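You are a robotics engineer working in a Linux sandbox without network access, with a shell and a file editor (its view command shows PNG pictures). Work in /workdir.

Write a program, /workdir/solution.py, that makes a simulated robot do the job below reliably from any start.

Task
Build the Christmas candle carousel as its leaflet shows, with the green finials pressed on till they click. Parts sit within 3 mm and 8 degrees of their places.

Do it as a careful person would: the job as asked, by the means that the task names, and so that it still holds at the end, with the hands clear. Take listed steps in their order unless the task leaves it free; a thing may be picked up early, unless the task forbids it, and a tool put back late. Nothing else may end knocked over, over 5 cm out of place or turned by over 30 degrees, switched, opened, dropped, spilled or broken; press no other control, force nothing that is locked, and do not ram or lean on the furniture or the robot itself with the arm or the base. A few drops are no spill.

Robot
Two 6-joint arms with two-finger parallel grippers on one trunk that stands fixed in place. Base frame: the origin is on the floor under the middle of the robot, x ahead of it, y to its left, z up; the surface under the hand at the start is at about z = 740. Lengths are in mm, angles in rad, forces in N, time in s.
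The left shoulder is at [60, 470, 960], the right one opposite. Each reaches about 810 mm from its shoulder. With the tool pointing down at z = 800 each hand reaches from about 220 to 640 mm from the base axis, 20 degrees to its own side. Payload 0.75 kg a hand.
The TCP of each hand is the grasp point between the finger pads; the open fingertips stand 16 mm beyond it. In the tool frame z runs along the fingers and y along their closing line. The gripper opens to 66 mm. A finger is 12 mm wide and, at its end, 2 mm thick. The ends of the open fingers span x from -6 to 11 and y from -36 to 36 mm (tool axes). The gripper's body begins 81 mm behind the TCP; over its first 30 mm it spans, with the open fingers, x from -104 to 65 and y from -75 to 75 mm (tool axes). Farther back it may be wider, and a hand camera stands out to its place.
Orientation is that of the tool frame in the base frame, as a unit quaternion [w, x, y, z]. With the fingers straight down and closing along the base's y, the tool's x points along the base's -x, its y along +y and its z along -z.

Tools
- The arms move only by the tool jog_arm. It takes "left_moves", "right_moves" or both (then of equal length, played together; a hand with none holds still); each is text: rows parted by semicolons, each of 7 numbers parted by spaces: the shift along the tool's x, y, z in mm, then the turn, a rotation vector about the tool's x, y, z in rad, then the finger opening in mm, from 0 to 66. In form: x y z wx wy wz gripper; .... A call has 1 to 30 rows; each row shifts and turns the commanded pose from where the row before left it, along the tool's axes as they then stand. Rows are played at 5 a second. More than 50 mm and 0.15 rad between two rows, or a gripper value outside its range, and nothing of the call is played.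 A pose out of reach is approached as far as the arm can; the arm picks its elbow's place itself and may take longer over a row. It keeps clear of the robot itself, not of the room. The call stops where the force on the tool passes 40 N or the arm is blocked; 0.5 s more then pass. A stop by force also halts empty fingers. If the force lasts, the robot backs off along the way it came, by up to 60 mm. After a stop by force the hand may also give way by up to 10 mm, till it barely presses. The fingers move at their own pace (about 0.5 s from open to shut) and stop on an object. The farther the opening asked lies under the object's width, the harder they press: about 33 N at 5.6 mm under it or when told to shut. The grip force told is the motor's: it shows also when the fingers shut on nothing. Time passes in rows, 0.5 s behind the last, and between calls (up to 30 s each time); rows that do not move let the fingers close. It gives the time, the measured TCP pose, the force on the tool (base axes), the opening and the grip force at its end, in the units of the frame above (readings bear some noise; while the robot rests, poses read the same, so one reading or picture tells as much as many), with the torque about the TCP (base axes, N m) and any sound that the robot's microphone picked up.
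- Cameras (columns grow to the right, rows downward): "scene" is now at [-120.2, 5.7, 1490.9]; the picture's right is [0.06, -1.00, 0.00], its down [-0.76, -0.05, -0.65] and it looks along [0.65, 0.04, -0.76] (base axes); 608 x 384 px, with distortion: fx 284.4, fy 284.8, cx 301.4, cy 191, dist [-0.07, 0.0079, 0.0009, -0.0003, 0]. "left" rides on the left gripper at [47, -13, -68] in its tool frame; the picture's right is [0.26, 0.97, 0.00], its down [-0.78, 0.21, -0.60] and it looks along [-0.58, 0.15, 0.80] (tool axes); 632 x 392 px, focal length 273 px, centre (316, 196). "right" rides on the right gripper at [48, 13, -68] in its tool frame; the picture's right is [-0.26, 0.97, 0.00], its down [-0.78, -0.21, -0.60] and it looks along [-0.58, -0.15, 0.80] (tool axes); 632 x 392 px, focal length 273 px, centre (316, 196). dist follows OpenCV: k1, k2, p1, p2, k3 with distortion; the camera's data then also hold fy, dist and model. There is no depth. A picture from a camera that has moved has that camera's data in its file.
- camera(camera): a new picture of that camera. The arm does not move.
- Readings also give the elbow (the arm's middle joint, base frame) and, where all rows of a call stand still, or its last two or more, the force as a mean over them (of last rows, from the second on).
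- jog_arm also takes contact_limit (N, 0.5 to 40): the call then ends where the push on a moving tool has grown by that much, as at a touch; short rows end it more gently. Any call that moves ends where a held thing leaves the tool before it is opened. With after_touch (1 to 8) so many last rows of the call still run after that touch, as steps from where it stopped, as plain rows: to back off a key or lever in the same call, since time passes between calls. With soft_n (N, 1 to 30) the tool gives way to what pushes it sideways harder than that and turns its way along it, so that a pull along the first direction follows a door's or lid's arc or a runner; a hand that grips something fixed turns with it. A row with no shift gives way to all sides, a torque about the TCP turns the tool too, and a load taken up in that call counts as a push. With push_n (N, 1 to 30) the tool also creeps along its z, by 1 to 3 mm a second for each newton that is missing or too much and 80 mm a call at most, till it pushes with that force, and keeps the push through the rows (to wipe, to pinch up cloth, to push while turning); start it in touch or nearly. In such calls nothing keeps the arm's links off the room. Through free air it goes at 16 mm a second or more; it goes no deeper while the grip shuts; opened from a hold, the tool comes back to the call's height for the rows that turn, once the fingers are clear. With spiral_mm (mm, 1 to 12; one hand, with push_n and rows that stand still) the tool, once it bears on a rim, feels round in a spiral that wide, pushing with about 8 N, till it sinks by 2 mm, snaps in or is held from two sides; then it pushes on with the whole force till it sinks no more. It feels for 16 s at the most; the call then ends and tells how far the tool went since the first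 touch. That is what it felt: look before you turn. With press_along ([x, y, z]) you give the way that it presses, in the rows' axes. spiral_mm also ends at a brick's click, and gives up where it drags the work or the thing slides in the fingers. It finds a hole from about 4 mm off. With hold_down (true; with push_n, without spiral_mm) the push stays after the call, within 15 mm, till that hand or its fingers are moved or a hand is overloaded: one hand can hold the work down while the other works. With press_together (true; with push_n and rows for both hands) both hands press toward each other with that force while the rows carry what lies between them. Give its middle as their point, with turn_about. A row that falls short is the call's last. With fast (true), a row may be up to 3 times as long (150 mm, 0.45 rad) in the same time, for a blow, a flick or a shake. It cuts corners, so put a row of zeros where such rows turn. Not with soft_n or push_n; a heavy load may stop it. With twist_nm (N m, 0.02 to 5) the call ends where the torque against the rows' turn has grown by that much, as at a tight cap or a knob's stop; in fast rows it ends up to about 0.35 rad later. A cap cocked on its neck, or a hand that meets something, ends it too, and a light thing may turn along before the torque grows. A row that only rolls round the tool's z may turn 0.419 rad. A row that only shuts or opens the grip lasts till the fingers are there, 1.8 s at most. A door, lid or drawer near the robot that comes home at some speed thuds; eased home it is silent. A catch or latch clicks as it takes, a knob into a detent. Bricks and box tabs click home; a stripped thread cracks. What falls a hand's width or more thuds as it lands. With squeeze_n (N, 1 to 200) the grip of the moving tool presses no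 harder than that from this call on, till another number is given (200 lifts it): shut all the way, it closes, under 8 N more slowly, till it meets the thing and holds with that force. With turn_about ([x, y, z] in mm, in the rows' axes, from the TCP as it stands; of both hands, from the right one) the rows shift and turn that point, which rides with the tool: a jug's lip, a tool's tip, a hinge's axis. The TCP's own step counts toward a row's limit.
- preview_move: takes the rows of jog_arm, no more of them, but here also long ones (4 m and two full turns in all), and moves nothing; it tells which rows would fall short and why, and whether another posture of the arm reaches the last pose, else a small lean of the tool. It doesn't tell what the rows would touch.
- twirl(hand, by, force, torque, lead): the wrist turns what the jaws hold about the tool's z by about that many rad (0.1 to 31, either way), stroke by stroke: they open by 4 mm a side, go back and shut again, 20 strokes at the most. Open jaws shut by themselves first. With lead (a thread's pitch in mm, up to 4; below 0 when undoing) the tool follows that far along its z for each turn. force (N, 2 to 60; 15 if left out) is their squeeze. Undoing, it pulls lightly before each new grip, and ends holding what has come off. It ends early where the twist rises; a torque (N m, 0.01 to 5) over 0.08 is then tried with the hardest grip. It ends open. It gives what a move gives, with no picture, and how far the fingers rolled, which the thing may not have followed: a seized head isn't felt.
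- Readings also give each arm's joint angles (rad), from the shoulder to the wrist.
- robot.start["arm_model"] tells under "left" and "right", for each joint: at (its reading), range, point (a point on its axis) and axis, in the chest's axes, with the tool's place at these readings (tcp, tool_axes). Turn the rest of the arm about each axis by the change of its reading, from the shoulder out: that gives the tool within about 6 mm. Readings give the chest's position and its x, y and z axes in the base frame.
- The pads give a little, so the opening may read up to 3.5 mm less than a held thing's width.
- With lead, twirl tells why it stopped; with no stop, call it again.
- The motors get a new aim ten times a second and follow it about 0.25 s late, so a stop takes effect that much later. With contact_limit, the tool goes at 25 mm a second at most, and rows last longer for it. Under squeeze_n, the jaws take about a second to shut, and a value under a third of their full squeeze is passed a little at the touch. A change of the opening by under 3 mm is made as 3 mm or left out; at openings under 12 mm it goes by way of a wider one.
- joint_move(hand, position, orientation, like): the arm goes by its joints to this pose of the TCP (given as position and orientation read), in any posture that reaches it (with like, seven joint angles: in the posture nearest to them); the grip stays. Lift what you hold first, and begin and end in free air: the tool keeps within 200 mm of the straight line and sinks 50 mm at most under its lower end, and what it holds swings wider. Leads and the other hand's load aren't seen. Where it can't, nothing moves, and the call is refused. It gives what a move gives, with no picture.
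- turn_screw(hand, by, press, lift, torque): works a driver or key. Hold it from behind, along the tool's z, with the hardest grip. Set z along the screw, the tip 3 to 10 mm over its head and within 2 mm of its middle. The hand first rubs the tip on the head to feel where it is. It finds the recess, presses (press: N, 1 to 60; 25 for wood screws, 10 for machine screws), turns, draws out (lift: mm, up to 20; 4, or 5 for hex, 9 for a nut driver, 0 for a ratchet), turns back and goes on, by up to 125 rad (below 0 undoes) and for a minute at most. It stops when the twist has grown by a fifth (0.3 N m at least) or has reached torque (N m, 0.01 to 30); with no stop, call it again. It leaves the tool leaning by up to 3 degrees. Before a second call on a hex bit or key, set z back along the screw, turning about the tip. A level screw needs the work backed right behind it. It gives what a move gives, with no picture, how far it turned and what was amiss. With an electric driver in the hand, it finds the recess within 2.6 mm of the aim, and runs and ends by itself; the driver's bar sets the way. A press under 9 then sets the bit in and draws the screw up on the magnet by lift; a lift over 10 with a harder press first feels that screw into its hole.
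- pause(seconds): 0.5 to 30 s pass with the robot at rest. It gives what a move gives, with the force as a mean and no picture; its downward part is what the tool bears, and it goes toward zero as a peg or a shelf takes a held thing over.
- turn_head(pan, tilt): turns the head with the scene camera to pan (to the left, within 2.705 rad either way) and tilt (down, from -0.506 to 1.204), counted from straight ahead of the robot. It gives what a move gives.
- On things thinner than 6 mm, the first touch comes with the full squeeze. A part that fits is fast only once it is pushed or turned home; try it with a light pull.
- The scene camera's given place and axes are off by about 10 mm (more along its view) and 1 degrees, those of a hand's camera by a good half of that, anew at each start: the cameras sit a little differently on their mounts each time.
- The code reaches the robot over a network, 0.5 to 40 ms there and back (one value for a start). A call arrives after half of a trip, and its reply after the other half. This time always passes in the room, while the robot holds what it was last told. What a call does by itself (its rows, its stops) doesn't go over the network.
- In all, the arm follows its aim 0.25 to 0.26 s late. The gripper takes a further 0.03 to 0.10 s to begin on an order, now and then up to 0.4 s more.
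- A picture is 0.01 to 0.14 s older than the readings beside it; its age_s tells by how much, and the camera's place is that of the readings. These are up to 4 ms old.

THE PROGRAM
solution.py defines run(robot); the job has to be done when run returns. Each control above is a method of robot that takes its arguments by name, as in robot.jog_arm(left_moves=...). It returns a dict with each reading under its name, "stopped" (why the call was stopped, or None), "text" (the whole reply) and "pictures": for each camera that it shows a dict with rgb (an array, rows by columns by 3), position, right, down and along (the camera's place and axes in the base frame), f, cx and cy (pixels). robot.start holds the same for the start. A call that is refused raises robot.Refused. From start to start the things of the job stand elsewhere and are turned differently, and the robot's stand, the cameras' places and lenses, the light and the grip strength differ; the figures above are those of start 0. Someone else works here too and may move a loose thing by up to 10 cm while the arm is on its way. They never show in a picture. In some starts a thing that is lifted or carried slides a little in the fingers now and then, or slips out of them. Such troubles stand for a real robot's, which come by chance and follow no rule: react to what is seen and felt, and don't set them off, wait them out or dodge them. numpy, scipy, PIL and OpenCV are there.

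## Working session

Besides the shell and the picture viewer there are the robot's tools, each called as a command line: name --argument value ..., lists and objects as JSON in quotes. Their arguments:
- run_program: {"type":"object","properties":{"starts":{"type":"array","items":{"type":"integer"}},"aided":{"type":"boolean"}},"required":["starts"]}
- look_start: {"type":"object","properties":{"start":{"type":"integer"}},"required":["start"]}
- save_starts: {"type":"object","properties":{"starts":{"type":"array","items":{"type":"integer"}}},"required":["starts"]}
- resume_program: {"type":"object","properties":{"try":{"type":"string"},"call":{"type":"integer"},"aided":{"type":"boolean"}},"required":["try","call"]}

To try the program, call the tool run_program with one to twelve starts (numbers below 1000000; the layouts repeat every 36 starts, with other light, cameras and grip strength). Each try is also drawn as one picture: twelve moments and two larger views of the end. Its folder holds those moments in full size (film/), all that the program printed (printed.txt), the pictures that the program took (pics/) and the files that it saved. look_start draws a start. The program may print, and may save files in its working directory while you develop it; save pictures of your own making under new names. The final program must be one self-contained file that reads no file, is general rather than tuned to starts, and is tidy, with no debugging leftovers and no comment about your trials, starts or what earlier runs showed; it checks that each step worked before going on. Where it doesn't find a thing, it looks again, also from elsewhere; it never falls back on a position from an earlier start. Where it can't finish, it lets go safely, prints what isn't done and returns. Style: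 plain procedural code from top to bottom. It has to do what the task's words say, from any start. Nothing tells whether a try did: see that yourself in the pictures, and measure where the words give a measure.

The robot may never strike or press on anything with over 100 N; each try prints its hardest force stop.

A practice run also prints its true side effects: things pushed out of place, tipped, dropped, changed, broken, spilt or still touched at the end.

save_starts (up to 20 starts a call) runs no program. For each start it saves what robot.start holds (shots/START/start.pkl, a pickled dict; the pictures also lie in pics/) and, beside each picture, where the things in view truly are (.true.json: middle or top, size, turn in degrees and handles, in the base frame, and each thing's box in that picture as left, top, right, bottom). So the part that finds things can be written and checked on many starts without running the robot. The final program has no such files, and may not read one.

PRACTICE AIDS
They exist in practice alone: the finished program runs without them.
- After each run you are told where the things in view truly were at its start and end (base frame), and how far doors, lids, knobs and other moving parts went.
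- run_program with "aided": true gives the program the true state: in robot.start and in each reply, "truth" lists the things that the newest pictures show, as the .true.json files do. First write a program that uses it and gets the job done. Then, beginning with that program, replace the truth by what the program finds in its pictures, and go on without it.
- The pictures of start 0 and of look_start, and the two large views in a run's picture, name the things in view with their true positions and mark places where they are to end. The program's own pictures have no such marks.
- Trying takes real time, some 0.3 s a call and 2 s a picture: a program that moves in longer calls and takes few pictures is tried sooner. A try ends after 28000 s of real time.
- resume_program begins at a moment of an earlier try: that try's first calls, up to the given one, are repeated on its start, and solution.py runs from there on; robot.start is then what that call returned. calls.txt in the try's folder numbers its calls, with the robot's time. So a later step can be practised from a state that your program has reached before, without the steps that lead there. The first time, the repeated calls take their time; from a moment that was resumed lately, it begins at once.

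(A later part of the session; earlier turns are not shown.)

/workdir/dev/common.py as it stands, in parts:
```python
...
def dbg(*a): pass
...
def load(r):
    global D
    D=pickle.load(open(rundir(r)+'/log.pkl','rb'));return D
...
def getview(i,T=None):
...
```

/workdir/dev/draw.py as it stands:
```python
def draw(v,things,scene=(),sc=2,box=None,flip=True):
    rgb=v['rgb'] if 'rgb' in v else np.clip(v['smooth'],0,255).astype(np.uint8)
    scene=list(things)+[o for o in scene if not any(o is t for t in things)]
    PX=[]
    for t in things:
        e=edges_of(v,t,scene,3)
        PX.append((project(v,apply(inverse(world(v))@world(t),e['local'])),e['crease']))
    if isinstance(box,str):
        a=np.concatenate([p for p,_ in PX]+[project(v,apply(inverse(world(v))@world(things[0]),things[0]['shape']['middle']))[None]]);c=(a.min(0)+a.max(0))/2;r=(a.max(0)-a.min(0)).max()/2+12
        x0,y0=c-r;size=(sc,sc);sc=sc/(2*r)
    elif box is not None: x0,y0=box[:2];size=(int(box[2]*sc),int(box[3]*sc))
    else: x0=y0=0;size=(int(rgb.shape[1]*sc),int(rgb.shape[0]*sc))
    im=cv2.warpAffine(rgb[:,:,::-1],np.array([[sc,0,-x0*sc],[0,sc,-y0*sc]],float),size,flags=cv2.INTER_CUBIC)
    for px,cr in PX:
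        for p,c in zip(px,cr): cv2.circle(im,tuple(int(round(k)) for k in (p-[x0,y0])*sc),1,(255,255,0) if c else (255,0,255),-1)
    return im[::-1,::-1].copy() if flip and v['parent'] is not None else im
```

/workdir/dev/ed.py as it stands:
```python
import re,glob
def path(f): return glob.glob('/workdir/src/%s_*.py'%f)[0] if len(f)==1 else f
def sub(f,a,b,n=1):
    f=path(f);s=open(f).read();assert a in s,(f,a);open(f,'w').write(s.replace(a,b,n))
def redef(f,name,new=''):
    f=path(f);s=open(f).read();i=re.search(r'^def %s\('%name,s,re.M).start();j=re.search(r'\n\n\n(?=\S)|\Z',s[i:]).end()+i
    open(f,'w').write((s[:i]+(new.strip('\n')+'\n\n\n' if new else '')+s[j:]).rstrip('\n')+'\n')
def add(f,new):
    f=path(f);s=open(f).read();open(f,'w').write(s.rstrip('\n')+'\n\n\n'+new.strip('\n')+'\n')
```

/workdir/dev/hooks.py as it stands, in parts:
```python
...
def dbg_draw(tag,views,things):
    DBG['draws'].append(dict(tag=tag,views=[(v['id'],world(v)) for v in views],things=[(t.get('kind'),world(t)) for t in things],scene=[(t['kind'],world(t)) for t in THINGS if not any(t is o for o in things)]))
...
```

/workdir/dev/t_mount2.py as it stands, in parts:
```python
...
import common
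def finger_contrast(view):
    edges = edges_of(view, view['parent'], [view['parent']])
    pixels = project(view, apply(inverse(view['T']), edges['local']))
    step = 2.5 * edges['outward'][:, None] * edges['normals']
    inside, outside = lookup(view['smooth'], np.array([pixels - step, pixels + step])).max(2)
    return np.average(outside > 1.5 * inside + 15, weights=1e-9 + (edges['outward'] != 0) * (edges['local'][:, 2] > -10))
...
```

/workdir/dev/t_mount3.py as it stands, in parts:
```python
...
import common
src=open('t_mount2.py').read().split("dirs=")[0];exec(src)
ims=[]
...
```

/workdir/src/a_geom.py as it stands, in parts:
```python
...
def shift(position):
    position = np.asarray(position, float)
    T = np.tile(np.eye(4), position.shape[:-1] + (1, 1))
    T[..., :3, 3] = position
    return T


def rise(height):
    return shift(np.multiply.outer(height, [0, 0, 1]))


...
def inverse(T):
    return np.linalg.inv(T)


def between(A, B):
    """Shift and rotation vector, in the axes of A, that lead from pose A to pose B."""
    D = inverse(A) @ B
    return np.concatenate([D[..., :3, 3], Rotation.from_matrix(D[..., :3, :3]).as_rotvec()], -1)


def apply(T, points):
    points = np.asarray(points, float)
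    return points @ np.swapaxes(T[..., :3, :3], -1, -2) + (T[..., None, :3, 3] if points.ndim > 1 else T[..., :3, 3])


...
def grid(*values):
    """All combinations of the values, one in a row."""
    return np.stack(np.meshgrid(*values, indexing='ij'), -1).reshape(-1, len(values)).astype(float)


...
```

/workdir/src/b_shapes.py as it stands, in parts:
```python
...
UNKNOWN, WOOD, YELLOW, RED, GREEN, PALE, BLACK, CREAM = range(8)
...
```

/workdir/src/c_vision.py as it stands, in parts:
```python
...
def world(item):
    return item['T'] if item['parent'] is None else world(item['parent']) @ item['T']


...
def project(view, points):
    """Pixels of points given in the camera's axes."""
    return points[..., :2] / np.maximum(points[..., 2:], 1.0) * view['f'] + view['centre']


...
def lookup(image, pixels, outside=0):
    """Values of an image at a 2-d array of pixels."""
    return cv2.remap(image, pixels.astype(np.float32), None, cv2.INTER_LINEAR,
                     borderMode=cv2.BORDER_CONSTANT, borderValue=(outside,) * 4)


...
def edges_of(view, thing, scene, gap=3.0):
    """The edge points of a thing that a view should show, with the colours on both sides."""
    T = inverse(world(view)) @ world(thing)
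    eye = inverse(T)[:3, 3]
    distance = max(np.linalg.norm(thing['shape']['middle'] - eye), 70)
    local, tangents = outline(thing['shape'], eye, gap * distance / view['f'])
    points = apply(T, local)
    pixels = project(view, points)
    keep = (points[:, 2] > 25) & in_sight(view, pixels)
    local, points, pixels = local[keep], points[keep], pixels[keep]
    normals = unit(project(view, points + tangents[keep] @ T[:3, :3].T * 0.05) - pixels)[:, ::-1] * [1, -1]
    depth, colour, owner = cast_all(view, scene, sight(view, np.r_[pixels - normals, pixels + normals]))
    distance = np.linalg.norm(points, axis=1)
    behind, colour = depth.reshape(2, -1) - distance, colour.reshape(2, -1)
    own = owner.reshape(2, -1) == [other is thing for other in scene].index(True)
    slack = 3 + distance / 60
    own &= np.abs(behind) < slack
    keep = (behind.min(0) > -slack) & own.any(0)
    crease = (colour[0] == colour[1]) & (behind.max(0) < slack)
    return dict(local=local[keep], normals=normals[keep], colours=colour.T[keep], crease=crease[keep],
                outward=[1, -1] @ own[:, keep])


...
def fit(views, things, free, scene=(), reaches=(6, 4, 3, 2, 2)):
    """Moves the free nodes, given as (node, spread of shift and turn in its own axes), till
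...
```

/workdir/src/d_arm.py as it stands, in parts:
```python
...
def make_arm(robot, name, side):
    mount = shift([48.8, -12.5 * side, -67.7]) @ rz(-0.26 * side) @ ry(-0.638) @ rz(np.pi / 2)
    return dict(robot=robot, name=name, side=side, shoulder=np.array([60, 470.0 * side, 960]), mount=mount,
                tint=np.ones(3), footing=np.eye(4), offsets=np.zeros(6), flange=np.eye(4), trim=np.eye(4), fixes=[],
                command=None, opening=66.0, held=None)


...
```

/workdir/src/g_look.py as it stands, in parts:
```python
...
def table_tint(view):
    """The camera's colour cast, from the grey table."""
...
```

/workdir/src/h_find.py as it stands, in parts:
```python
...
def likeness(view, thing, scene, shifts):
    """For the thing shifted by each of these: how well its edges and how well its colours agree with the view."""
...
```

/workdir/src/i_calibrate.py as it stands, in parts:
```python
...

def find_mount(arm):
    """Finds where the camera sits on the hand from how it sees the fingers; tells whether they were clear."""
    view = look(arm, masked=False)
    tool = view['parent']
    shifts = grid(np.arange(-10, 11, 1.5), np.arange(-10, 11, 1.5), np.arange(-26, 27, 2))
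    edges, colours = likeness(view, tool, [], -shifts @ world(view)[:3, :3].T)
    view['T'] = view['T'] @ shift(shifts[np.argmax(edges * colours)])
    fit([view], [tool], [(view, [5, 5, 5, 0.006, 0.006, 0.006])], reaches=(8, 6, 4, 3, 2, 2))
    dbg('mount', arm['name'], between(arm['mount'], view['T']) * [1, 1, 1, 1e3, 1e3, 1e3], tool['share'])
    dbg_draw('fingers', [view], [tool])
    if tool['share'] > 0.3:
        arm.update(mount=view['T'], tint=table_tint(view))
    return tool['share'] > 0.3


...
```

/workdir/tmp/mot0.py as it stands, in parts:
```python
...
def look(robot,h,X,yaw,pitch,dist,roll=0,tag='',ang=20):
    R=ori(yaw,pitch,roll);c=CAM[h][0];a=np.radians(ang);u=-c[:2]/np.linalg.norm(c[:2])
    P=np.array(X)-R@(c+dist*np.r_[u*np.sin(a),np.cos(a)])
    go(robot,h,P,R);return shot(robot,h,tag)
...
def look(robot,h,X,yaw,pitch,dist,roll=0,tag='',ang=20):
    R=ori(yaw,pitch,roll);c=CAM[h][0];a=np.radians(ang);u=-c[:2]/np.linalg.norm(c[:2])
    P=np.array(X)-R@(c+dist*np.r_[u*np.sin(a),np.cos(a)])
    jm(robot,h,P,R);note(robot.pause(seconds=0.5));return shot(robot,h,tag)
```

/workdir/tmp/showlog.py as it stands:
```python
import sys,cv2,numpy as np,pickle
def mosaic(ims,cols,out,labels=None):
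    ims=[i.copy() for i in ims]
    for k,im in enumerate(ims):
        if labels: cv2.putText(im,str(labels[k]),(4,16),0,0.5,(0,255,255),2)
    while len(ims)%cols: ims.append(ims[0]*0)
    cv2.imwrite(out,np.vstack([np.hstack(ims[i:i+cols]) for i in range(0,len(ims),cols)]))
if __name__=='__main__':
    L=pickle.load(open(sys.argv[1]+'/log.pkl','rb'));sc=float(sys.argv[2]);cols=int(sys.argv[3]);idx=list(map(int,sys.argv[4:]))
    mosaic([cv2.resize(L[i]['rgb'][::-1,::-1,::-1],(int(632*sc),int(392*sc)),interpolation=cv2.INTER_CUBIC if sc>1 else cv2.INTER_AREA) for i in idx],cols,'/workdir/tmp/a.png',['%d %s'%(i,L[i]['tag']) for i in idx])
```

```bash
cd /workdir/dev && export OMP_NUM_THREADS=1 && python3 - <<'E'
s=open('t_mount2.py').read()
i,j=s.index('def finger_contrast('),s.index('dirs=')
s=s[:i]+'''def finger_contrast(view, shifts):
    edges = edges_of(view, view['parent'], [view['parent']])
    near = (edges['outward'] != 0) & (edges['local'][:, 2] > -10)
    pixels = project(view, apply(inverse(view['T']), edges['local'][near])[:, None] - shifts)
    step = 2.5 * (edges['outward'][:, None] * edges['normals'])[near, None]
    inside, outside = (lookup(view['smooth'], places).max(2) for places in (pixels - step, pixels + step))
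    return np.mean(outside > 1.5 * inside + 15, 0)
def find(view,nominal):
    tool,trials=view['parent'],[]
    shifts=grid(np.arange(-15,15,.7),np.arange(-15,15,.7),[0])
    for depth in np.arange(-32,32,1.5):
        view['T']=nominal@rise(depth)
        c=finger_contrast(view,shifts)
        trials.append((c.max(),view['T']@shift(shifts[c.argmax()]),0))
    view['T']=max(trials,key=lambda t:t[0])[1]
    fit([view],[tool],[(view,[5,5,5,0.006,0.006,0.006])],reaches=(8,6,4,3,2,2))
    return [(finger_contrast(view,np.zeros((1,3)))[0],view['T'],tool['share'])]+trials
'''+s[j:].replace('>2.5]','>5]')
open('t_mount2.py','w').write(s)
E
(timeout 560 python3 t_mount2.py 0 > /tmp/m0.txt 2>&1 &  timeout 560 python3 t_mount2.py 1 > /tmp/m1.txt 2>&1; wait); cat /tmp/m0.txt /tmp/m1.txt > /tmp/m.txt; wc -l /tmp/m.txt; sort -k3 /tmp/m.txt | head -8; echo; grep -v "diff 0\." /tmp/m.txt | head -20; echo; sort -k7 -r /tmp/m.txt | head -3; grep -o "diff [0-9.]*" /tmp/m.txt | sort | uniq -c | tr '\n' ' '
```

```text
151 /tmp/m.txt
033_start242 right 0.82 0.55 n7 other 0.58 [ 0.3  2.4  1.3  2.4 -6.8 -4.1] diff 2.5 t 1.7
033_start253 left 0.88 0.60 n7 other 0.64 [ -3.    3.9   7.3 -13.2  10.8  -5.7] diff 0.1 t 1.9
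033_start206 right 0.89 0.55 n7 other 0.66 [-0.8  1.3 -9.1 -2.5 -5.7  2. ] diff 1.0 t 1.8
029_start172 right 0.89 0.56 n7 other 0.67 [  9.2   1.7   6.2 -21.3  -0.9   8.9] diff 0.3 t 1.6
028_start157 left 0.91 0.48 n8 other 0.63 [-0.3 -1.8  8.2 -8.7 -0.3  1.7] diff 0.6 t 1.8
029_start172 left 0.91 0.51 n7 other 0.62 [-4.3  0.2  4.7 -6.4  4.9  2.8] diff 0.7 t 1.7
029_start174 right 0.91 0.54 n6 other 0.63 [ 1.  -3.1 -2.   0.1 -7.7  4.2] diff 0.3 t 1.6
033_start243 left 0.92 0.59 n7 other 0.79 [ -6.4   3.4   5.8 -12.4   5.9  -7.8] diff 0.8 t 1.7

033_start364 left 0.97 0.64 n7 other 0.71 [ 1.3 -6.9 -2.4 -5.7  2.9 -6.2] diff 1.6 t 1.8
033_start364 right 0.99 0.52 n7 other 0.62 [-0.3 -0.3  8.7  4.9 -6.4 -0.1] diff 2.0 t 1.6
033_start328 left 0.96 0.64 n7 other 0.70 [-0.6  4.1 -0.5 -5.7 -1.8 10.3] diff 1.3 t 1.8
033_start242 left 0.99 0.68 n6 other 0.65 [ -1.8   5.   21.9 -10.7   1.8   2.5] diff 15.5 t 1.7
033_start242 left 0.99 0.64 n6 other 0.65 [ -1.8   4.8  22.  -12.    2.2   1.2] diff 15.3 t 1.7
033_start242 left 0.96 0.58 n6 other 0.62 [ -2.1   4.6  22.1 -12.4   4.9  -2. ] diff 7.2 t 1.6
033_start242 right 0.82 0.55 n7 other 0.58 [ 0.3  2.4  1.3  2.4 -6.8 -4.1] diff 2.5 t 1.7
033_start219 left 0.97 0.50 n7 other 0.60 [ 1.9  0.9 19.8 -9.3  2.6  0.6] diff 1.5 t 1.7
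033_start219 right 0.99 0.53 n7 other 0.63 [-2.  -0.3  6.9 -3.9 -6.   8.9] diff 1.4 t 1.7
033_start217 right 0.98 0.55 n8 other 0.82 [-1.8  2.9 -6.2  3.5 -4.9 -6.2] diff 1.8 t 1.7
031_start211 left 0.98 0.61 n7 other 0.69 [ 0.1  5.1  4.4 -2.9  5.1 -6.6] diff 1.4 t 1.7
031_start211 right 0.99 0.65 n7 other 0.67 [ 6.9 -0.5  1.8 -5.9 -2.3 -9.3] diff 1.1 t 1.7
031_start209 left 0.95 0.54 n7 other 0.66 [ 2.6  0.   9.5  0.7  7.2 -5.9] diff 1.0 t 1.7
030_start235 right 0.98 0.58 n6 other 0.68 [-9.   6.7  6.   5.6  0.1 -0.6] diff 1.9 t 1.7
030_start229 left 0.94 0.57 n7 other 0.78 [-3.8  3.   1.1 -4.1  0.5 -5.6] diff 1.3 t 1.7
030_start229 right 0.95 0.60 n6 other 0.70 [  3.    5.6  10.   -4.  -15.9   9.9] diff 1.1 t 1.7
029_start195 right 0.99 0.65 n7 other 0.68 [ -1.2   3.9   3.  -10.7  -1.3   0.3] diff 1.1 t 1.6
029_start175 left 0.96 0.60 n6 other 0.62 [  0.5  -0.5  17.1 -13.2   3.3   1.8] diff 1.0 t 1.7
029_start173 left 0.96 0.52 n7 other 0.76 [-6.  -3.5  1.4 -8.5  6.4 -0.4] diff 1.0 t 1.6
029_start173 right 0.99 0.67 n6 other 0.67 [  3.9   5.   15.7  -6.5 -10.6   2.5] diff 1.1 t 1.6

025_start111 left 0.95 0.58 n7 other 0.86 [  0.1   2.8 -13.2  -2.9   4.1   8.2] diff 0.2 t 2.0
031_start307 left 0.93 0.51 n7 other 0.83 [ 2.9  5.3 -8.   1.7  3.4 -4.5] diff 0.5 t 1.7
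028_start166 right 0.99 0.58 n7 other 0.83 [ -0.1  -3.3 -11.4  -6.   -1.2  -0.3] diff 0.3 t 1.6
     13 diff 0.0      14 diff 0.1       8 diff 0.2       8 diff 0.3      13 diff 0.4       7 diff 0.5      10 diff 0.6      10 diff 0.7       6 diff 0.8       8 diff 0.9       6 diff 1.0       6 diff 1.1       5 diff 1.2       9 diff 1.3       5 diff 1.4       5 diff 1.5       3 diff 1.6       3 diff 1.8       3 diff 1.9       1 diff 15.3       1 diff 15.5       2 diff 2.0       2 diff 2.4       1 diff 2.5       1 diff 4.7       1 diff 7.2 
```

```bash
cd /workdir/dev && export OMP_NUM_THREADS=1 && grep "diff [2-9]" /tmp/m.txt && cat > t_mount4.py <<'E'
from common import *
import common
exec(open('t_mount2.py').read().split("dirs=")[0])
def old(view,nominal):
    view['T']=nominal;tool=view['parent']
    shifts = grid(np.arange(-10, 11, 1.5), np.arange(-10, 11, 1.5), np.arange(-26, 27, 2))
    edges, colours = likeness(view, tool, [], -shifts @ world(view)[:3, :3].T)
    view['T'] = view['T'] @ shift(shifts[np.argmax(edges * colours)])
    fit([view], [tool], [(view, [5, 5, 5, 0.006, 0.006, 0.006])], reaches=(8, 6, 4, 3, 2, 2))
    return view['T']
for r,arm in (('33_242','right'),('33_364','right'),('33_217','right'),('30_235','right'),('25_108','right'),('33_219','left')):
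    D=common.D=load(r)
    ids=[dr['views'][0][0] for dr in D['draws'] if dr['tag'] in('fingers','fix') and D['views'][dr['views'][0][0]]['arm']==arm][:7]
    nominal=make_arm(None,arm,1 if arm=='left' else -1)['mount'];A=[];B=[];C=[]
    for i in ids:
        v=getview(i);v['free'][4:-4,4:-4]=True
        A.append(apply(inverse(old(v,nominal)),[0,0,16]));B.append(apply(inverse(find(v,nominal)[0][1]),[0,0,16]))
    print(r,arm,'old z',np.array(A)[:,2],'new z',np.array(B)[:,2])
E
python3 t_mount4.py
```

```text
033_start364 right 0.99 0.52 n7 other 0.62 [-0.3 -0.3  8.7  4.9 -6.4 -0.1] diff 2.0 t 1.6
033_start242 left 0.96 0.58 n6 other 0.62 [ -2.1   4.6  22.1 -12.4   4.9  -2. ] diff 7.2 t 1.6
033_start242 right 0.82 0.55 n7 other 0.58 [ 0.3  2.4  1.3  2.4 -6.8 -4.1] diff 2.5 t 1.7
028_start163 right 0.97 0.59 n7 other 0.68 [-4.9  5.2  5.6 -2.8 -4.  16.1] diff 2.0 t 1.6
025_start108 right 0.99 0.59 n7 other 0.68 [ -1.6   1.9   5.1  -3.7  -5.1 -12.2] diff 4.7 t 2.0
029_start193 right 0.99 0.59 n8 other 0.66 [  7.3   2.4  11.1 -16.3 -14.4   4.6] diff 2.4 t 1.6
026_start114 right 0.97 0.46 n7 other 0.65 [ 3.  -2.4  7.3 -0.6 -5.3 -3.9] diff 2.4 t 2.0
33_242 right old z [98.07 98.21 96.38 96.11 96.22 96.26 98.  ] new z [96.   96.13 95.94 95.99 96.43 96.09 96.61]
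33_364 right old z [90.32 90.38 88.44 88.58 88.68 90.45 90.41] new z [88.59 88.5  89.14 89.58 88.68 88.53 89.82]
33_217 right old z [105.12 105.07 104.42 104.73 104.91 104.75 104.79] new z [103.51 103.95 104.24 102.96 103.15 103.34 103.16]
30_235 right old z [93.11 93.13 92.79 92.88 93.03 92.97 93.18] new z [91.35 91.38 91.27 92.14 91.23 91.37 91.35]
25_108 right old z [94.71 94.68 95.3  92.72 94.44 96.1  92.52] new z [92.1  92.14 92.28 92.05 92.18 92.16 92.14]
33_219 left old z [78.51 78.45 92.27 78.41 78.51 78.49 91.8 ] new z [77.35 78.29 78.14 78.22 78.06 78.19 78.15]
```

```bash
cd /workdir/dev && export OMP_NUM_THREADS=1 && cat > t_mount5.py <<'E'
exec(open('t_mount4.py').read().split("for r,arm")[0])
ims=[]
for r,arm in (('30_235','right'),('33_217','right')):
    D=common.D=load(r)
    i=[dr['views'][0][0] for dr in D['draws'] if dr['tag'] in('fingers','fix') and D['views'][dr['views'][0][0]]['arm']==arm][0]
    nominal=make_arm(None,arm,1 if arm=='left' else -1)['mount']
    v=getview(i);v['free'][4:-4,4:-4]=True
    Ms=old(v,nominal),find(v,nominal)[0][1]
    for y in (-33,33):
        c=project(v,apply(inverse(Ms[0]),[0,y,8]))
        for M in Ms:
            v['T']=M;ims.append(cv2.resize(draw(v,[v['parent']],[],4,(int(c[0])-40,int(c[1])-40,80,80)),(320,320)))
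mosaic(ims,4,'/workdir/tmp/a.png',['old','new']*4)
E
python3 t_mount5.py
```

```text
(no output)
```

View /workdir/tmp/a.png

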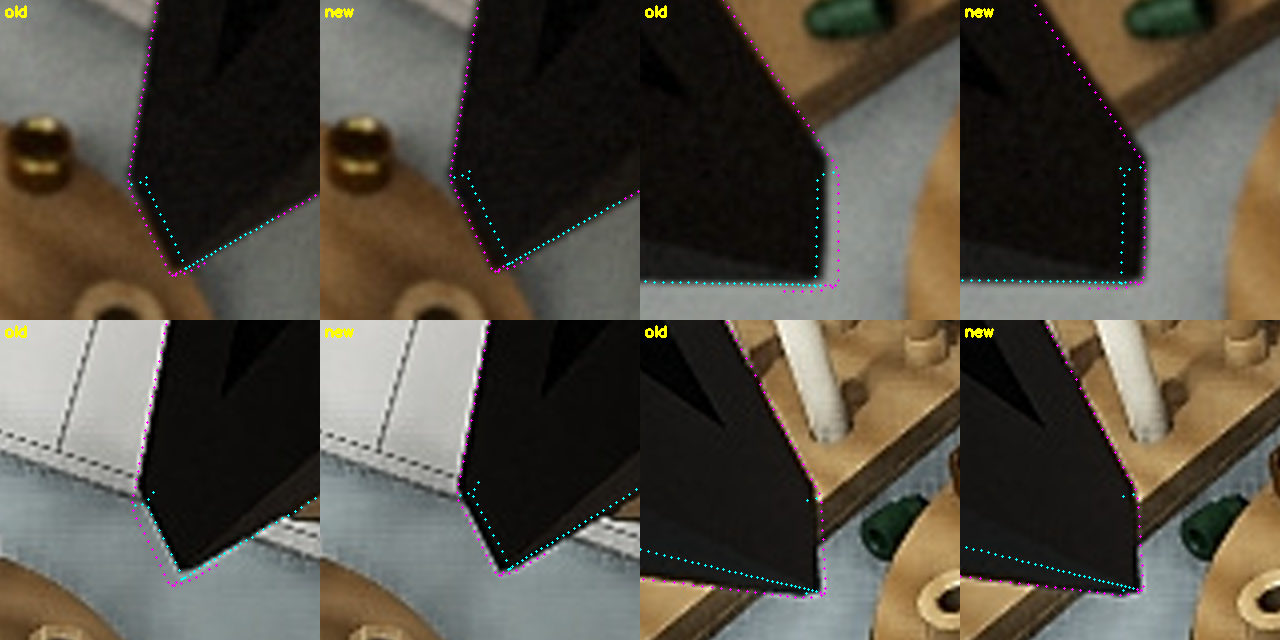

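```bash
cd /workdir/dev && export OMP_NUM_THREADS=1 && cp -r ../src ../old/src_033 && python3 - <<'E'
from ed import *
sub('c',"keep = (behind.min(0) > -slack) & own.any(0)","keep = (behind.min(0) > -slack) & own.any(0) & (colour != BLACK).any(0)")
redef('i','find_mount','''
def finger_contrast(view, shifts):
    """For the camera shifted by each of these: the share of the fingertips' outline that parts dark from bright."""
    edges = edges_of(view, view['parent'], [view['parent']])
    near = (edges['outward'] != 0) & (edges['local'][:, 2] > -10)
    pixels = project(view, apply(inverse(view['T']), edges['local'][near])[:, None] - shifts)
    step = 2.5 * (edges['outward'][:, None] * edges['normals'])[near, None]
    inside, outside = (lookup(view['smooth'], places).max(2) for places in (pixels - step, pixels + step))
    return np.mean(outside > 1.5 * inside + 15, 0)


def find_mount(arm):
    """Finds where the camera sits on the hand from how it sees the fingers; tells whether they were clear."""
    view = look(arm, masked=False)
    across, depths = np.arange(-15, 15, 0.7), np.arange(-32, 32, 1.5)
    contrasts = [finger_contrast(dict(view, T=view['T'] @ rise(depth)), grid(across, across, [0])) for depth in depths]
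    view['T'] = view['T'] @ shift(grid(across, across, depths)[np.argmax(np.transpose(contrasts))])
    fit([view], [view['parent']], [(view, [5, 5, 5, 0.008, 0.008, 0.008])], reaches=(6, 4, 3, 2, 2))
    clear = finger_contrast(view, np.zeros((1, 3)))[0] > 0.85
    dbg('mount', arm['name'], between(arm['mount'], view['T']) * [1, 1, 1, 1e3, 1e3, 1e3], finger_contrast(view, np.zeros((1, 3))))
    dbg_draw('fingers', [view], [view['parent']])
    if clear:
        arm.update(mount=view['T'], tint=table_tint(view))
    return clear
''')
E
cat > t_mount6.py <<'E'
from common import *
import common
G=find_mount.__globals__
for r in sys.argv[1:]:
  D=common.D=load(r)
  for arm in ('left','right'):
    ids=[dr['views'][0][0] for dr in D['draws'] if dr['tag'] in('fingers','fix') and D['views'][dr['views'][0][0]]['arm']==arm][:7]
    B=[];R=[]
    for i in ids:
        a=make_arm(None,arm,1 if arm=='left' else -1);n=a['mount']
        v=getview(i);v['free'][4:-4,4:-4]=True;v['T']=n;G['look']=lambda arm,masked:v
        ok=find_mount(a);B.append(apply(inverse(a['mount']),[0,0,16]) if ok else [np.nan]*3);R.append(between(n,a['mount'])[3:]*1e3 if ok else [np.nan]*3)
    print(r,arm,np.array(B)[:,2],np.nanstd(B,0),np.nanmean(R,0),np.nanstd(R,0),flush=True)
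E
python3 t_mount6.py 33_242 33_364 33_217 30_235 25_108 33_219 & python3 t_mount6.py 33_253 33_206 29_172 28_163 26_112 29_193; wait
```

```text
33_253 left [89.73 89.65 89.28   nan 89.31 89.31 89.41] [0.02 0.09 0.18] [-15.75  15.27  -5.33] [0.15 0.88 0.23]
33_242 left [75.2  74.9  74.97 74.95 74.58 75.17 75.08] [0.08 0.18 0.2 ] [-12.38   3.86  -0.74] [4.08 2.83 2.19]
33_253 right [95.73 95.76 96.03 95.55 95.38 95.77 95.51] [0.06 0.15 0.2 ] [-6.21  1.07  6.92] [1.02 1.98 0.52]
33_242 right [  nan   nan 95.97 95.96 96.34 95.7    nan] [0.03 0.13 0.23] [ 2.84 -6.39 -2.81] [0.56 1.5  0.43]
33_206 left [96.05 96.06 96.35   nan 96.27   nan 96.05] [0.01 0.07 0.13] [-2.68  8.96 -3.45] [0.84 1.22 0.23]
33_364 left [ 99.6   99.67  99.93 100.17    nan  99.66 100.26] [0.02 0.11 0.26] [-6.32  3.6  -6.19] [0.32 1.2  0.36]
33_364 right [88.54 88.19 88.31 88.6  88.37 88.58 88.31] [0.05 0.08 0.15] [ 1.98 -6.63  3.31] [1.58 0.95 1.49]
33_206 right [106.07 105.99 106.47 105.43 105.2  105.81    nan] [0.05 0.21 0.42] [-1.03 -8.82  1.99] [1.32 1.06 0.35]
33_217 left [103.51 103.44 103.21    nan    nan 103.07 103.52] [0.02 0.11 0.18] [-5.62  5.31 -3.66] [1.09 0.53 0.3 ]
29_172 left [92.4  92.29 93.34 92.33 92.54 92.32 92.19] [0.04 0.2  0.36] [-6.56  7.45  2.8 ] [0.79 1.27 0.73]
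33_217 right [103.   103.13 103.28 102.55 102.99 103.06 102.69] [0.02 0.11 0.23] [ 4.04 -7.45 -3.68] [0.42 1.59 0.55]
29_172 right [90.52 90.21 90.25   nan 90.09 90.05 89.88] [0.03 0.12 0.2 ] [-21.97  -1.03   9.69] [0.67 2.37 0.14]
30_235 left [87.35 87.11 87.24   nan 87.14 87.1  87.1 ] [0.02 0.08 0.09] [-8.55 -1.6  -3.05] [1.14 0.76 0.95]
28_163 left [97.01 96.98 97.29   nan 97.37 97.23 97.07] [0.04 0.07 0.15] [-0.61 10.1  -3.84] [0.86 1.52 0.98]
30_235 right [91.79 91.79 91.77 91.96 91.58 91.49 91.69] [0.06 0.1  0.14] [-3.15 -3.33 -6.02] [2.59 1.01 1.71]
28_163 right [91.54 91.67 91.52 91.52 91.66 91.45 91.63] [0.02 0.05 0.08] [-2.99 -6.75 15.58] [0.53 0.48 0.17]
25_108 left [93.85 93.73 93.96   nan 94.01 93.92 93.82] [0.02 0.05 0.09] [-14.82  11.41  -3.55] [1.22 1.43 0.37]
26_112 left [96.81 96.45 96.78 96.88 96.67 96.72 96.8 ] [0.03 0.08 0.13] [-0.21  3.04 -1.45] [1.   2.12 1.12]
25_108 right [92.   92.07 92.16 92.01 91.8  91.86 92.04] [0.03 0.06 0.11] [ -4.73  -6.29 -10.46] [0.49 1.71 0.32]
26_112 right [95.36 95.4  95.39 95.56 95.36 95.43 95.28] [0.04 0.04 0.08] [-4.79 -5.76  3.18] [0.82 1.38 0.79]
33_219 left [77.61 77.82   nan 78.17 77.82 77.91 77.8 ] [0.02 0.12 0.17] [-11.28   2.67   0.83] [0.75 0.64 0.33]
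29_193 left [97.91 97.41 97.49   nan 97.79 97.5  97.5 ] [0.02 0.11 0.18] [-1.42  6.59  3.22] [0.74 0.9  0.64]
33_219 right [90.19 90.12 90.66 90.68 90.08 90.15 90.56] [0.04 0.15 0.25] [-6.57 -8.7   9.84] [0.85 1.22 1.04]
29_193 right [85.96 85.75 85.83 85.74 85.88 86.13 85.67] [0.04 0.07 0.14] [-19.7  -15.62   4.16] [1.07 1.5  0.81]
```

```bash
cd /workdir && sed -i 's/np.zeros((1, 3)))\[0\] > 0.85/np.zeros((1, 3)))[0] > 0.75/' src/i_calibrate.py; X='settle\|approach\|measure\|inspect\|press\|track\|board moved' W=170 ./lg 33_248 'c7[4-6]. v' | head -42; cat src/j_plan.py
```

```text
[c749 v206] down [0.12 -0.55 1.4] [21.2 -6.2 -8.2]
[c753 v208] RESULT finial True 0.77 [0.18 0.33 1.36 -0.01 0. 0.]
[c754 v208] hold knob left at [513. 83. 880.] lean 0 grasp 0 alpha 74 bent 1 open 16.00 cost 0.36
[c754 v208] hold knob left at [513. 83. 880.] lean 0 grasp 0 alpha 74 bent 1 open 16.00 cost 0.36
[c767 v208] HEARD snap
[c768 v208] SAVE s13
[c768 v208] plan finial total [inf] direct [inf] pick [inf] seat [0.24 0.51]
[c768 v208] clearing []
[c768 v208] TROUBLE there is no way to set a finial
[c768 v208] SAVE s14
[c797 v216] examine finial [398.37 48.32 746.98] 94.75 0.50 moved [1.32 3.25 2.1]
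[c797 v216] plan finial total [inf] direct [inf] pick [inf] seat [0.24 0.5]
[c797 v216] clearing []
[c797 v216] TROUBLE there is no way to set a finial
[c797 v216] SAVE s15
[c827 v224] examine finial [394.01 35.04 747.79] 99.43 0.41 moved [-4.36 -13.27 0.8]
[c827 v224] plan finial total [inf] direct [inf] pick [inf] seat [0.24 0.51]
[c827 v224] clearing []
[c827 v224] TROUBLE there is no way to set a finial
[c827 v224] SAVE s16
[c850 v230] examine finial [393.86 30.18 747.24] 96.22 0.48 moved [-0.15 -4.87 -0.54]
[c850 v230] plan finial total [inf] direct [inf] pick [inf] seat [0.24 0.51]
[c850 v230] clearing []
[c850 v230] TROUBLE there is no way to set a finial
[c850 v230] SAVE s17
[c874 v236] examine finial [392.87 30.69 747.83] 90.59 0.39 moved [-0.99 0.52 0.58]
[c874 v236] spot finial [299. 327. 748.] 102.00 0.61
[c882 v238] examine finial [299.56 332.15 748.01] 97.93 0.88 moved [0.98 5.26 0.51]
[c882 v238] plan finial total [3.6] direct [3.6] pick [1.5] seat [0.24 0.52]
[c882 v238] hold finial left at [291. 327. 749.] lean 98 grasp 43 alpha 60 bent 1 open 32.60 cost 1.66
[c882 v238] hold finial left at [420. 37. 880.] lean 1 grasp 43 alpha 60 bent 1 open 32.60 cost 1.25
[c896 v240] gripped 15.40 16.60 [9.89 -0.04 18.17]
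[c911 v246] down [0.7 0.01 1.96] [-5.3 8.7 5.5]
[c915 v248] RESULT finial True 0.80 [0.23 -0.27 1.81 0.01 -0. 0.]
[c916 v248] hold knob left at [421. 37. 879.] lean 0 grasp 0 alpha 74 bent 1 open 16.00 cost 0.34
[c916 v248] hold knob left at [421. 37. 879.] lean 0 grasp 0 alpha 74 bent 1 open 16.00 cost 0.34
[c930 v248] HEARD snap
[c931 v248] SAVE s18
[c931 v248] plan candle total [2.83 2.96 3.08 3.21] direct [inf inf inf inf] pick [0.1 0.1 0.1 0.1] seat [inf 0.23]
[c931 v248] hold candle left at [491. 164. 745.] lean 0 grasp 11 alpha 23 bent 1 open 30.00 cost 0.10
[c931 v248] hold candle left at [412. -27. 759.] lean 0 grasp 11 alpha 22 bent 1 open 30.00 cost 0.35
[c946 v250] gripped 12.60 14 [22.97 0.27 59.58]
# ---------------------------------------------------------------- choosing grasps and ways

def handling(gates, period, sides, banks=(0,)):
    """How a kind of part is handled. The gates are the heights over its seat at which it meets a hole or pin, and
    it fits again after a turn by the period. It is taken by its sides at (height, half width, how far the TCP stays
    short of its axis, least, best and most degrees between fingers and axis, cost), with one finger lower than the
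    other by one of the banks."""
    grasps = [(rise(height) @ ry(-np.radians(tilt)) @ rx(bank), short, 2 * radius,
               cost + abs(tilt - best) / 120 + 2 * abs(bank))
              for height, radius, short, least, best, most, cost in sides
              for tilt in np.arange(least, most + 1, 7.5) for bank in banks]
    places, short, widths, costs = map(np.array, zip(*grasps))
    return dict(gates=gates, period=period, widths=widths, costs=costs,
                grasps=places @ POINTING_DOWN @ shift([-PAD_X, 0, 0]) @ rise(-short))


ANY_TURN, TURNS, BACK_OFF, STAGE_COST = 1e-6, 48, 45.0, 1.5
HANDLING = dict(
    platform=handling([11], 2 * np.pi / 3, [(62, 6.85, 6, 30, 35, 70, 0), (40, 6.85, 6, 37.5, 45, 60, 0.1)]),
    singer=handling([9.4], ANY_TURN, [(18, 8.9, 6, -60, 25, 75, 0), (18, 8.9, 10.5, -120, 25, 150, 0.3),
                                      (8, 9.2, 10.5, 60, 90, 180, 0.8), (46, 5.6, 11, -90, 25, 120, 1.2)]),
    pillar=handling([11], ANY_TURN, [(88, 8.4, 5, -60, 20, 90, 0), (78, 8.3, 11, 45, 60, 120, 0.8)]),
    cross=handling([56.4, 17.5], np.pi / 2, [(16.5, 12.5, 10, -45, 0, 45, 0)]),
    finial=handling([10], ANY_TURN, [(7.5, 8.3, 10, -60, 0, 75, 0), (8, 8.3, 12, -120, 0, 180, 0.3)]),
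    candle=handling([12.2], ANY_TURN, [(57, 7, 8, -60, 20, 90, 0), (47, 7, 12, 45, 60, 120, 0.8)]),
    rotor=handling([14.5], np.pi / 4, [(26, 8.9, 10, -45, 0, 45, 0)]),
    cup=handling([], 2 * np.pi, [(8, 10.2, 12, -30, 0, 30, 0)]),
    lump=handling([], ANY_TURN, [(0, half, 11, -45, 0, 45, half / 40) for half in (9, 13, 22)], (-0.3, 0, 0.3)),
    knob=handling([], ANY_TURN, [(30.8, 0, 6, 74, 74, 74, 0), (30.8, 0, 6, -70, -70, -70, 0.2),
                                 (23.4, 0, 16, 0, 0, 0, 0.6)]))


def facing(T, like, period):
    """The pose T, turned about its axis by so many periods that it is most like the other."""
    D = inverse(T) @ like
    a = np.arctan2(D[1, 0] - D[0, 1], D[0, 0] + D[1, 1])
    return T @ rz(a - wrap(a, period))


def seats(kind):
    """Where the parts of a kind belong."""
    base, gates = the('base'), HANDLING[kind]['gates']
    if kind == 'platform':
        leftward = heading(apply(inverse(world(base)), ARMS[0]['shoulder']))
        return [node(rise(38.2) @ rz(leftward - wrap(leftward, np.pi / 6)), None, base, gates=gates)]
    if kind == 'cross':
        return [node(rise(131.6) @ rz(np.pi / 4), None, base, gates=gates)]
    if kind == 'finial':
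        return [node(rise(120.3), None, pillar, gates=gates) for pillar in every('pillar')]
    bearer, places, height = dict(singer=('platform', PEGS, 0), pillar=('base', SOCKETS, 20.1),
                                  candle=('base', CUPS, 19.3), rotor=('platform', [(0, 0)], 138.3))[kind]
    return [node(shift([x, y, height]), None, the(bearer), gates=gates) for x, y in places]


def free_seats(kind):
    """The empty seats, the farthest from the rack's side first."""
    taken = [world(part) for part in in_place(kind)]
    free = [seat for seat in seats(kind) if all(length((T - world(seat))[:3, 3]) > 12 for T in taken)]
    return sorted(free, key=lambda seat: -length(world(seat)[:3, 3] - ARMS[0]['shoulder']))


def offset(part, place):
    """Shift and tilt of a part from a place."""
    return between(facing(world(place), world(part), HANDLING[part['kind']]['period']), world(part))


def sits(part, place):
    """Whether a part is at a place. A finial stands higher till it is pressed home."""
    off = offset(part, place)
    return length(off[:3] * [1, 1, 0.4 if part['kind'] == 'finial' else 1]) < 2.7 and length(off[3:5]) < 0.12


def headroom(place):
    """How far above a place a part is clear of it."""
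    return max(place.get('gates', []) + [12]) + 16


def owner_of(handle):
    """The thing to which a handle belongs; a part is its own handle."""
    return handle if among(handle, THINGS) else handle['parent']


def closing_cost(arm, q, width, ignored):
    """A cost for what the fingers meet as they shut: they may brush a board's edge, but no other part."""
    cost = np.zeros(len(q))
    for things, price in ((resting(*ignored), 1.0), (resting(*ignored, *flat_things()), np.inf)):
        for narrower in (width / 2 + 8, 16):
            cost[room(arm, q, narrower, things, None, 1) < 0] += price
    return cost


def holds(part, place, ignored=()):
    """All ways to hold a part at a place: costs and openings by arm, bend of the wrist, turn and grasp."""
    about, T = HANDLING[part['kind']], world(place)
    for arm in ARMS:
        if arm['held'] is part:
            about = dict(about, grasps=inverse(part['T'])[None], widths=np.array([part['width']]), costs=np.zeros(1))
    if about['period'] == ANY_TURN and lean(T) > 0.2:
        T = T @ rz(heading(T[2]))
    at = T @ rz(around(TURNS))[:, None] @ about['grasps']
    path = np.array([at, at @ rise(-0.3 * BACK_OFF), at @ rise(-BACK_OFF),
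                     rise(0.4 * headroom(place)) @ at, rise(headroom(place)) @ at])
    if place is part and lean(T) > UPRIGHT:
        path = rise(np.clip(sunk(part), -1, 5)) @ path
    things = obstacles(part, *ignored)
    tried = sum(1.5 * np.exp(-(((at - failed) * [2, 2, 2, 0.05]) ** 2).sum((2, 3))) for failed in FAILED_HOLDS)
    costs, openings = np.full((2, 2, 2) + at.shape[:2], np.inf)
    for a, b in np.ndindex(2, 2):
        q = joints_for(ARMS[a], path, 1 - 2 * b)
        cost = strain(ARMS[a], q).max(0) + about['costs'] + tried + 0.3 * b
        turn, grasp = np.nonzero((cost < 6) & (np.abs(q - q[0]).max((0, 3)) < 0.7) & (at[..., 2, 2] < -0.05))
        for gap in (2.5, 4.5, 8) if len(turn) else ():
            width = about['widths'][grasp] + 2 * gap
            clear = room(ARMS[a], q[0, turn, grasp], width, things)
            few = clear > 0.6
            way = q[:, turn[few], grasp[few]]
            clear[few] = np.minimum(clear[few], room(ARMS[a], way[1:], width[few], things).min(0))
            total = np.where(clear > 0.6, cost[turn, grasp] + 2.5 / np.maximum(clear, 0.6) + 2 / gap - 0.5, np.inf)
            if place is part:
                total[few] += closing_cost(ARMS[a], way[0], width[few], [owner_of(part), *ignored])
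            better = total < costs[a, b, turn, grasp]
            costs[a, b, turn[better], grasp[better]] = total[better]
            openings[a, b, turn[better], grasp[better]] = width[better]
    steps = max(round(about['period'] / (2 * np.pi) * TURNS), 1)
    alike = costs.reshape(2, -1, steps, len(about['grasps']))
    return dict(part=part, place=place, tools=at, widths=about['widths'], openings=openings, alike=alike,
                least=alike.min(1))


def best_hold(table, a, step, grasp):
    """The best of the holds for this arm and grasp that have the part turned by this step within its period."""
    b, turn = divmod(table['alike'][a, :, step, grasp].argmin() * table['least'].shape[1] + step, TURNS)
    dbg('hold', table['part']['kind'], ARMS[a]['name'], 'at', world(table['place'])[:3, 3].round(), 'lean %.0f' % np.degrees(lean(world(table['place']))), 'grasp', grasp, 'alpha %.0f' % np.degrees(angle(-table['tools'][turn, grasp][:3, 2], world(table['place'])[:3, 2])), 'bent', 1 - 2 * b, 'open', table['openings'][a, b, turn, grasp], 'cost', table['least'][a, step, grasp])
    return dict(place=table['place'], tool=table['tools'][turn, grasp], bent=1 - 2 * b,
                width=table['widths'][grasp], opening=table['openings'][a, b, turn, grasp])


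def carry_between(start, end):
    """The best way to take a part from one place to another: the arm, and a hold for each end."""
    choice = np.unravel_index((start['least'] + end['least']).argmin(), start['least'].shape)
    return ARMS[choice[0]], best_hold(start, *choice), best_hold(end, *choice)


def easiest(handles, extra=0, ignored=()):
    """The arm and the hold that take one of these handles most easily, each with its extra cost."""
    tables = [holds(handle, handle, ignored) for handle in handles]
    costs = np.array([table['least'].min() for table in tables]) + extra
    if np.isinf(costs.min()):
        raise Trouble('there is no room for the hand')
    return carry_between(*[tables[costs.argmin()]] * 2)[:2]


def open_places(part):
    """Places with room all round, spread from left to right over the rack, the table and the board."""
    corners = np.concatenate([apply(world(the(flat)), SHAPES[flat]['lines'][:, :3]) for flat in ('rack', 'board')])
    edges = ConvexHull(corners[:, :2]).equations
    places = grid(range(280, 600, 12), range(-300, 520, 12), [0])
    places = places[(places[:, :2] @ edges[:, :2].T + edges[:, 2]).max(1) < -15]
    places[:, 2] = floor_under(places)
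    even = (floor_under(places[:, None] + np.c_[ring(32, 12), np.zeros(12)]) == places[:, 2:]).all(1)
    places = places[even & (distances(places, every('base')) > 40)]
    free = distances(places + [0, 0, 10], resting(part, *flat_things()) + SURROUNDINGS[1:], 110)
    merit = np.where(free > 32, free - 0.12 * length(places - heart(the('base'))), -np.inf)
    found = []
    while np.isfinite(merit.max(initial=-np.inf)) and len(found) < 7:
        found.append(places[merit.argmax()])
        merit[length(places - found[-1]) < 70] = -np.inf
        merit -= 25 * np.exp(-((places[:, 1] - found[-1][1]) / 150) ** 2)
    return found


def stages(part):
    """Places where a part can be put down for a new grasp or for the other hand."""
    kind = part['kind']
    if kind == 'platform':
        return [part['home']] if 'home' in part else []
    if kind == 'pillar' or kind == 'candle' and not free_seats('finial'):
        cups = [dict(cup, T=cup['T'] @ rise(1.2 * (kind == 'pillar')), gates=HANDLING[kind]['gates'])
                for cup in seats('candle')]
        return [cup for cup in cups if distances(apply(world(cup), [0, 0, 35]), resting(part)) > 8]
    lying = [rz(a) @ ry(KINDS[kind]['tilts'][1]) for a in around(4)] if kind in ('singer', 'finial') else []
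    return [node(standing_on(kind, shift(place) @ stance, place[2]), gates=[])
            for place in open_places(part) for stance in [np.eye(4)] + lying]


def link_costs(starts, ends):
    return np.array([[(start['least'] + end['least']).min() for end in ends] for start in starts])


def stage_holds(part, away_from, by):
    """The holds at all stages for a part that are this far from those things."""
    taken = np.array([world(thing)[:3, 3] for thing in away_from])
    return [holds(make_thing(part['kind'], None), place) for place in stages(part)
            if length(taken - world(place)[:3, 3]).min() > by]


def plan(parts, seat):
    """The next carry on the best way of one of the parts to the seat, or None if there is no way. Near parts go
    first, since they may be in the hand's way later."""
    starts, goals, stops = [holds(part, part) for part in parts], [holds(part, seat) for part in parts], []
    total = np.diag(link_costs(starts, goals))[:, None]
    if total.min() > 2 * STAGE_COST:
        stops = stage_holds(min(starts, key=lambda start: start['least'].min())['part'], parts, 45)
    if stops:
        onward, rest = link_costs(stops, stops) + STAGE_COST, link_costs(goals, stops) + STAGE_COST
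        for _ in range(2):
            rest = np.minimum(rest, (rest[:, None] + onward).min(2))
        total = np.c_[total, link_costs(starts, stops) + rest]
    total = total + [[0.002 * length(heart(part) - world(seat)[:3, 3])] for part in parts]
    first, second = np.unravel_index(total.argmin(), total.shape)
    dbg('plan', parts[0]['kind'], 'total', total.min(1), 'direct', total[:, 0], 'pick', np.array([s['least'].min() for s in starts]), 'seat', goals[first]['least'].min((1, 2)))
    return carry_between(starts[first], [goals[first], *stops][second]) if np.isfinite(total.min()) else None


def plan_aside(parts, away_from, by=100):
    """The easiest carry of one of the parts to a stage so far away from those things, or None."""
    starts = [holds(part, part) for part in parts]
    pairs = [(start, end) for start in starts for end in stage_holds(start['part'], away_from, by)
             if length(world(end['place'])[:2, 3] - heart(start['part'])[:2]) > 45]
    costs = [link_costs([start], [end]).min() + lean(world(end['place'])) for start, end in pairs]
    return carry_between(*pairs[np.argmin(costs)]) if np.isfinite(min(costs, default=np.inf)) else None


def lumps(part):
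    """Handles by which a small or lying part can be lifted in any posture: round its middle and round its top."""
    if part['kind'] not in ('singer', 'finial') and lean(world(part)) < UPRIGHT:
        return []
    T = rise(np.clip(sunk(part), -1, 5)) @ world(part)
    middle, balls = apply(T, part['shape']['middle']), apply(T, balls_of(part['shape'])[:, :3])
    places = [middle] + [top for top in [balls[balls[:, 2].argmax()]] if top[2] > middle[2] + 3]
    return [node(inverse(world(part)) @ shift(place + [x, y, 0]), None, part, kind='lump', awry=np.hypot(x, y) / 6)
            for place in places for x, y in np.r_[[(0, 0)], ring(4, 4)]]


def plan_rescue(part):
    """A carry that lifts a part, which cannot be taken in a proper way, by a lump into the open, or None."""
    starts = [holds(lump, lump) for lump in lumps(part) if part['rescues'] < 4]
    start = min(starts, key=lambda start: start['least'].min() + start['part']['awry'], default=None)
    if start is None or np.isinf(start['least'].min()):
        return None
    height = world(start['part'])[2, 3] - floor_under(heart(part))
    places = [place for place in open_places(part) if length(place - heart(part)) > 45]
    ends = [holds(start['part'], node(shift(place + [0, 0, height + 1]))) for place in places]
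    costs = link_costs([start], ends)[0]
    dbg('rescue', part['kind'], heart(part).round(), costs)
    return carry_between(start, ends[costs.argmin()]) if np.isfinite(costs.min(initial=np.inf)) else None


def access(part, gone):
    """The cost of getting hold of a part if these things were gone."""
    cost = holds(part, part, gone)['least'].min()
    return cost if cost < 5 else min([cost] + [holds(lump, lump, gone)['least'].min() + 4 for lump in lumps(part)])


def plan_clearing(part):
    """A carry that takes a loose neighbour out of the way to a part, or None if that is of no use."""
    near = [other for other in resting(part) if other['kind'] in ('pillar', 'candle', 'singer', 'finial')
            and not other['seated'] and length((heart(other) - heart(part))[:2]) < 160]
    cost = access(part, near)
    for other in sorted(near, key=lambda other: -length((heart(other) - heart(part))[:2])):
        fewer = [thing for thing in near if thing is not other]
        cost_then = cost if np.isinf(cost) else access(part, fewer)
        if cost_then <= cost + 2:
            near, cost = fewer, cost_then
    dbg('clearing', [(other['kind'], heart(other).round()) for other in near])
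    return plan_aside(near, [part], 160) or plan_aside(near, [part])


def plan_held(arm, seat):
    """A hold that puts the held part on a stage, or else just above one or on the seat."""
    a, part = int(arm is ARMS[1]), arm['held']
    flat = [place for place in stages(part) if not place['gates']]
    for places in (stages(part), [dict(place, T=rise(4) @ place['T']) for place in flat], seat,
                   [dict(place, T=rise(15) @ place['T']) for place in flat], [part['home']]):
        tables = [holds(part, place) for place in places]
        costs = [table['least'][a, 0, 0] for table in tables]
        if np.isfinite(min(costs, default=np.inf)):
            return best_hold(tables[np.argmin(costs)], a, 0, 0)
    raise Trouble('there is no place for the %s' % part['kind'])
```

```bash
cd /workdir && grep "spot finial\|examine finial\|track base" runs/033_start248/log.txt | sed 's/np.float64//g;s/  */ /g' | head -24 | cut -c1-140; cat src/e_clear.py | sed -n 1,40p
```

```text
[c136 v36] spot finial [403. 203. 765.] 97.00 0.81
[c136 v36] spot finial [443. 157. 766.] 61.00 0.70
[c136 v36] spot finial [361. 250. 767.] 84.00 0.63
[c144 v38] examine finial [397.05 45.06 744.89] 100.64 0.46 moved [ 3.94 -21.09 -8.14]
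[c168 v42] track base [(0.9), (0.9)] [469.88 3.57 757.19] by [-18.78 -7.31 0.24]
[c196 v46] track base [(0.89), (0.89)] [484.73 6.25 757.34] by [-3.91 -4.75 0.49]
[c216 v50] track base [(0.89), (0.89)] [490.69 13.35 757.19] by [1.99 2.62 0.41]
[c493 v128] examine finial [405.78 202.58 764.73] 96.77 0.82 moved [ 2.3 -0.22 -0.75]
[c499 v130] examine finial [442.93 154.21 765.77] 97.79 0.80 moved [ 0.05 -2.4 -0.22]
[c505 v132] examine finial [360.48 252. 765.24] 96.78 0.87 moved [-0.21 2.2 -1.94]
[c791 v214] track base [(0.88), (0.88)] [491.1 13.06 757.03] by [-0.39 -0.14 0.05]
[c797 v216] examine finial [398.37 48.32 746.98] 94.75 0.50 moved [1.32 3.25 2.1 ]
[c821 v222] track base [(0.88), (0.88)] [491.11 13.41 756.92] by [ 0.01 0.36 -0.11]
[c827 v224] examine finial [394.01 35.04 747.79] 99.43 0.41 moved [ -4.36 -13.27 0.8 ]
[c844 v228] track base [(0.88), (0.88)] [490.95 13.19 756.88] by [-0.16 -0.24 -0.04]
[c850 v230] examine finial [393.86 30.18 747.24] 96.22 0.48 moved [-0.15 -4.87 -0.54]
[c867 v234] track base [(0.87), (0.87)] [491.06 13.56 756.96] by [0.11 0.37 0.08]
[c874 v236] examine finial [392.87 30.69 747.83] 90.59 0.39 moved [-0.99 0.52 0.58]
[c874 v236] spot finial [299. 327. 748.] 102.00 0.61
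[c882 v238] examine finial [299.56 332.15 748.01] 97.93 0.88 moved [0.98 5.26 0.51]
[c1166 v320] track base [(0.84), (0.85)] [491.09 13.84 757.09] by [0.06 1.04 0.19]
# ---------------------------------------------------------------- keeping clear of things

def hand_balls():
    """Balls (x, y, z, radius) that fill the shut hand, and for each the side of the finger that it is on."""
    balls = []
    for z, count in ((15.1, 4), (13, 4), (10, 3), (6, 3), (1, 3), (-5, 3), (-13, 3), (-23, 3), (-35, 3), (-52, 3)):
        radius = min(0.8 + 0.24 * (FINGERTIP - z), 13)
        half = min(4.8 + 0.33 * (FINGERTIP - z), 26) - 0.8 * radius
        balls += [(PAD_X + x, side * radius, z, radius, side)
                  for x in np.linspace(-half, half, count) for side in (-1, 1)]
    balls += [(x, y, -85, 16, 0) for x, y in grid((-16, 14), np.linspace(-62, 62, 7))]
    balls += [(-6, 0, -120, 33, 0), (-6, 0, -145, 33, 0), (-55, 0, -116, 27, 0), (-82, 0, -116, 29, 0),
              (57, 0, -82, 27, 0), (0, 0, -170, 42, 0), (0, 0, -200, 45, 0)]
    return np.array(balls)[:, :4], np.array(balls)[:, 4]


HAND_BALLS, FINGER_SIDES = hand_balls()


def balls_of(shape):
    """Balls that roughly fill a part."""
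    balls = []
    for x, y, _, _, radius, bottom, top in shape['bulk']:
        if radius > 20:
            balls += [(*place, (bottom + top) / 2, 9) for place in ring(radius - 8, 20)]
        elif radius > 0:
            inset = min(radius, (top - bottom) / 2)
            balls += [(x, y, z, radius) for z in np.linspace(bottom + inset, top - inset, int((top - bottom) / 11) + 1)]
    return np.array(balls)


def arm_balls(arm, q, width, load=None):
    """Middles and radii of balls that fill hand, forearm and load, and how unsure the place of each is."""
    local, sides = HAND_BALLS, FINGER_SIDES
    doubt = np.clip(1 + (FINGERTIP - local[:, 2]) / 100, 1, 3)
    if load is not None:
        balls = balls_of(load['shape'])
        local = np.r_[local, np.c_[apply(load['T'], balls[:, :3]), balls[:, 3]]]
        doubt, sides = np.r_[doubt, np.ones(len(balls))], np.r_[sides, np.zeros(len(balls))]
    tool = tool_at(arm, q)
```

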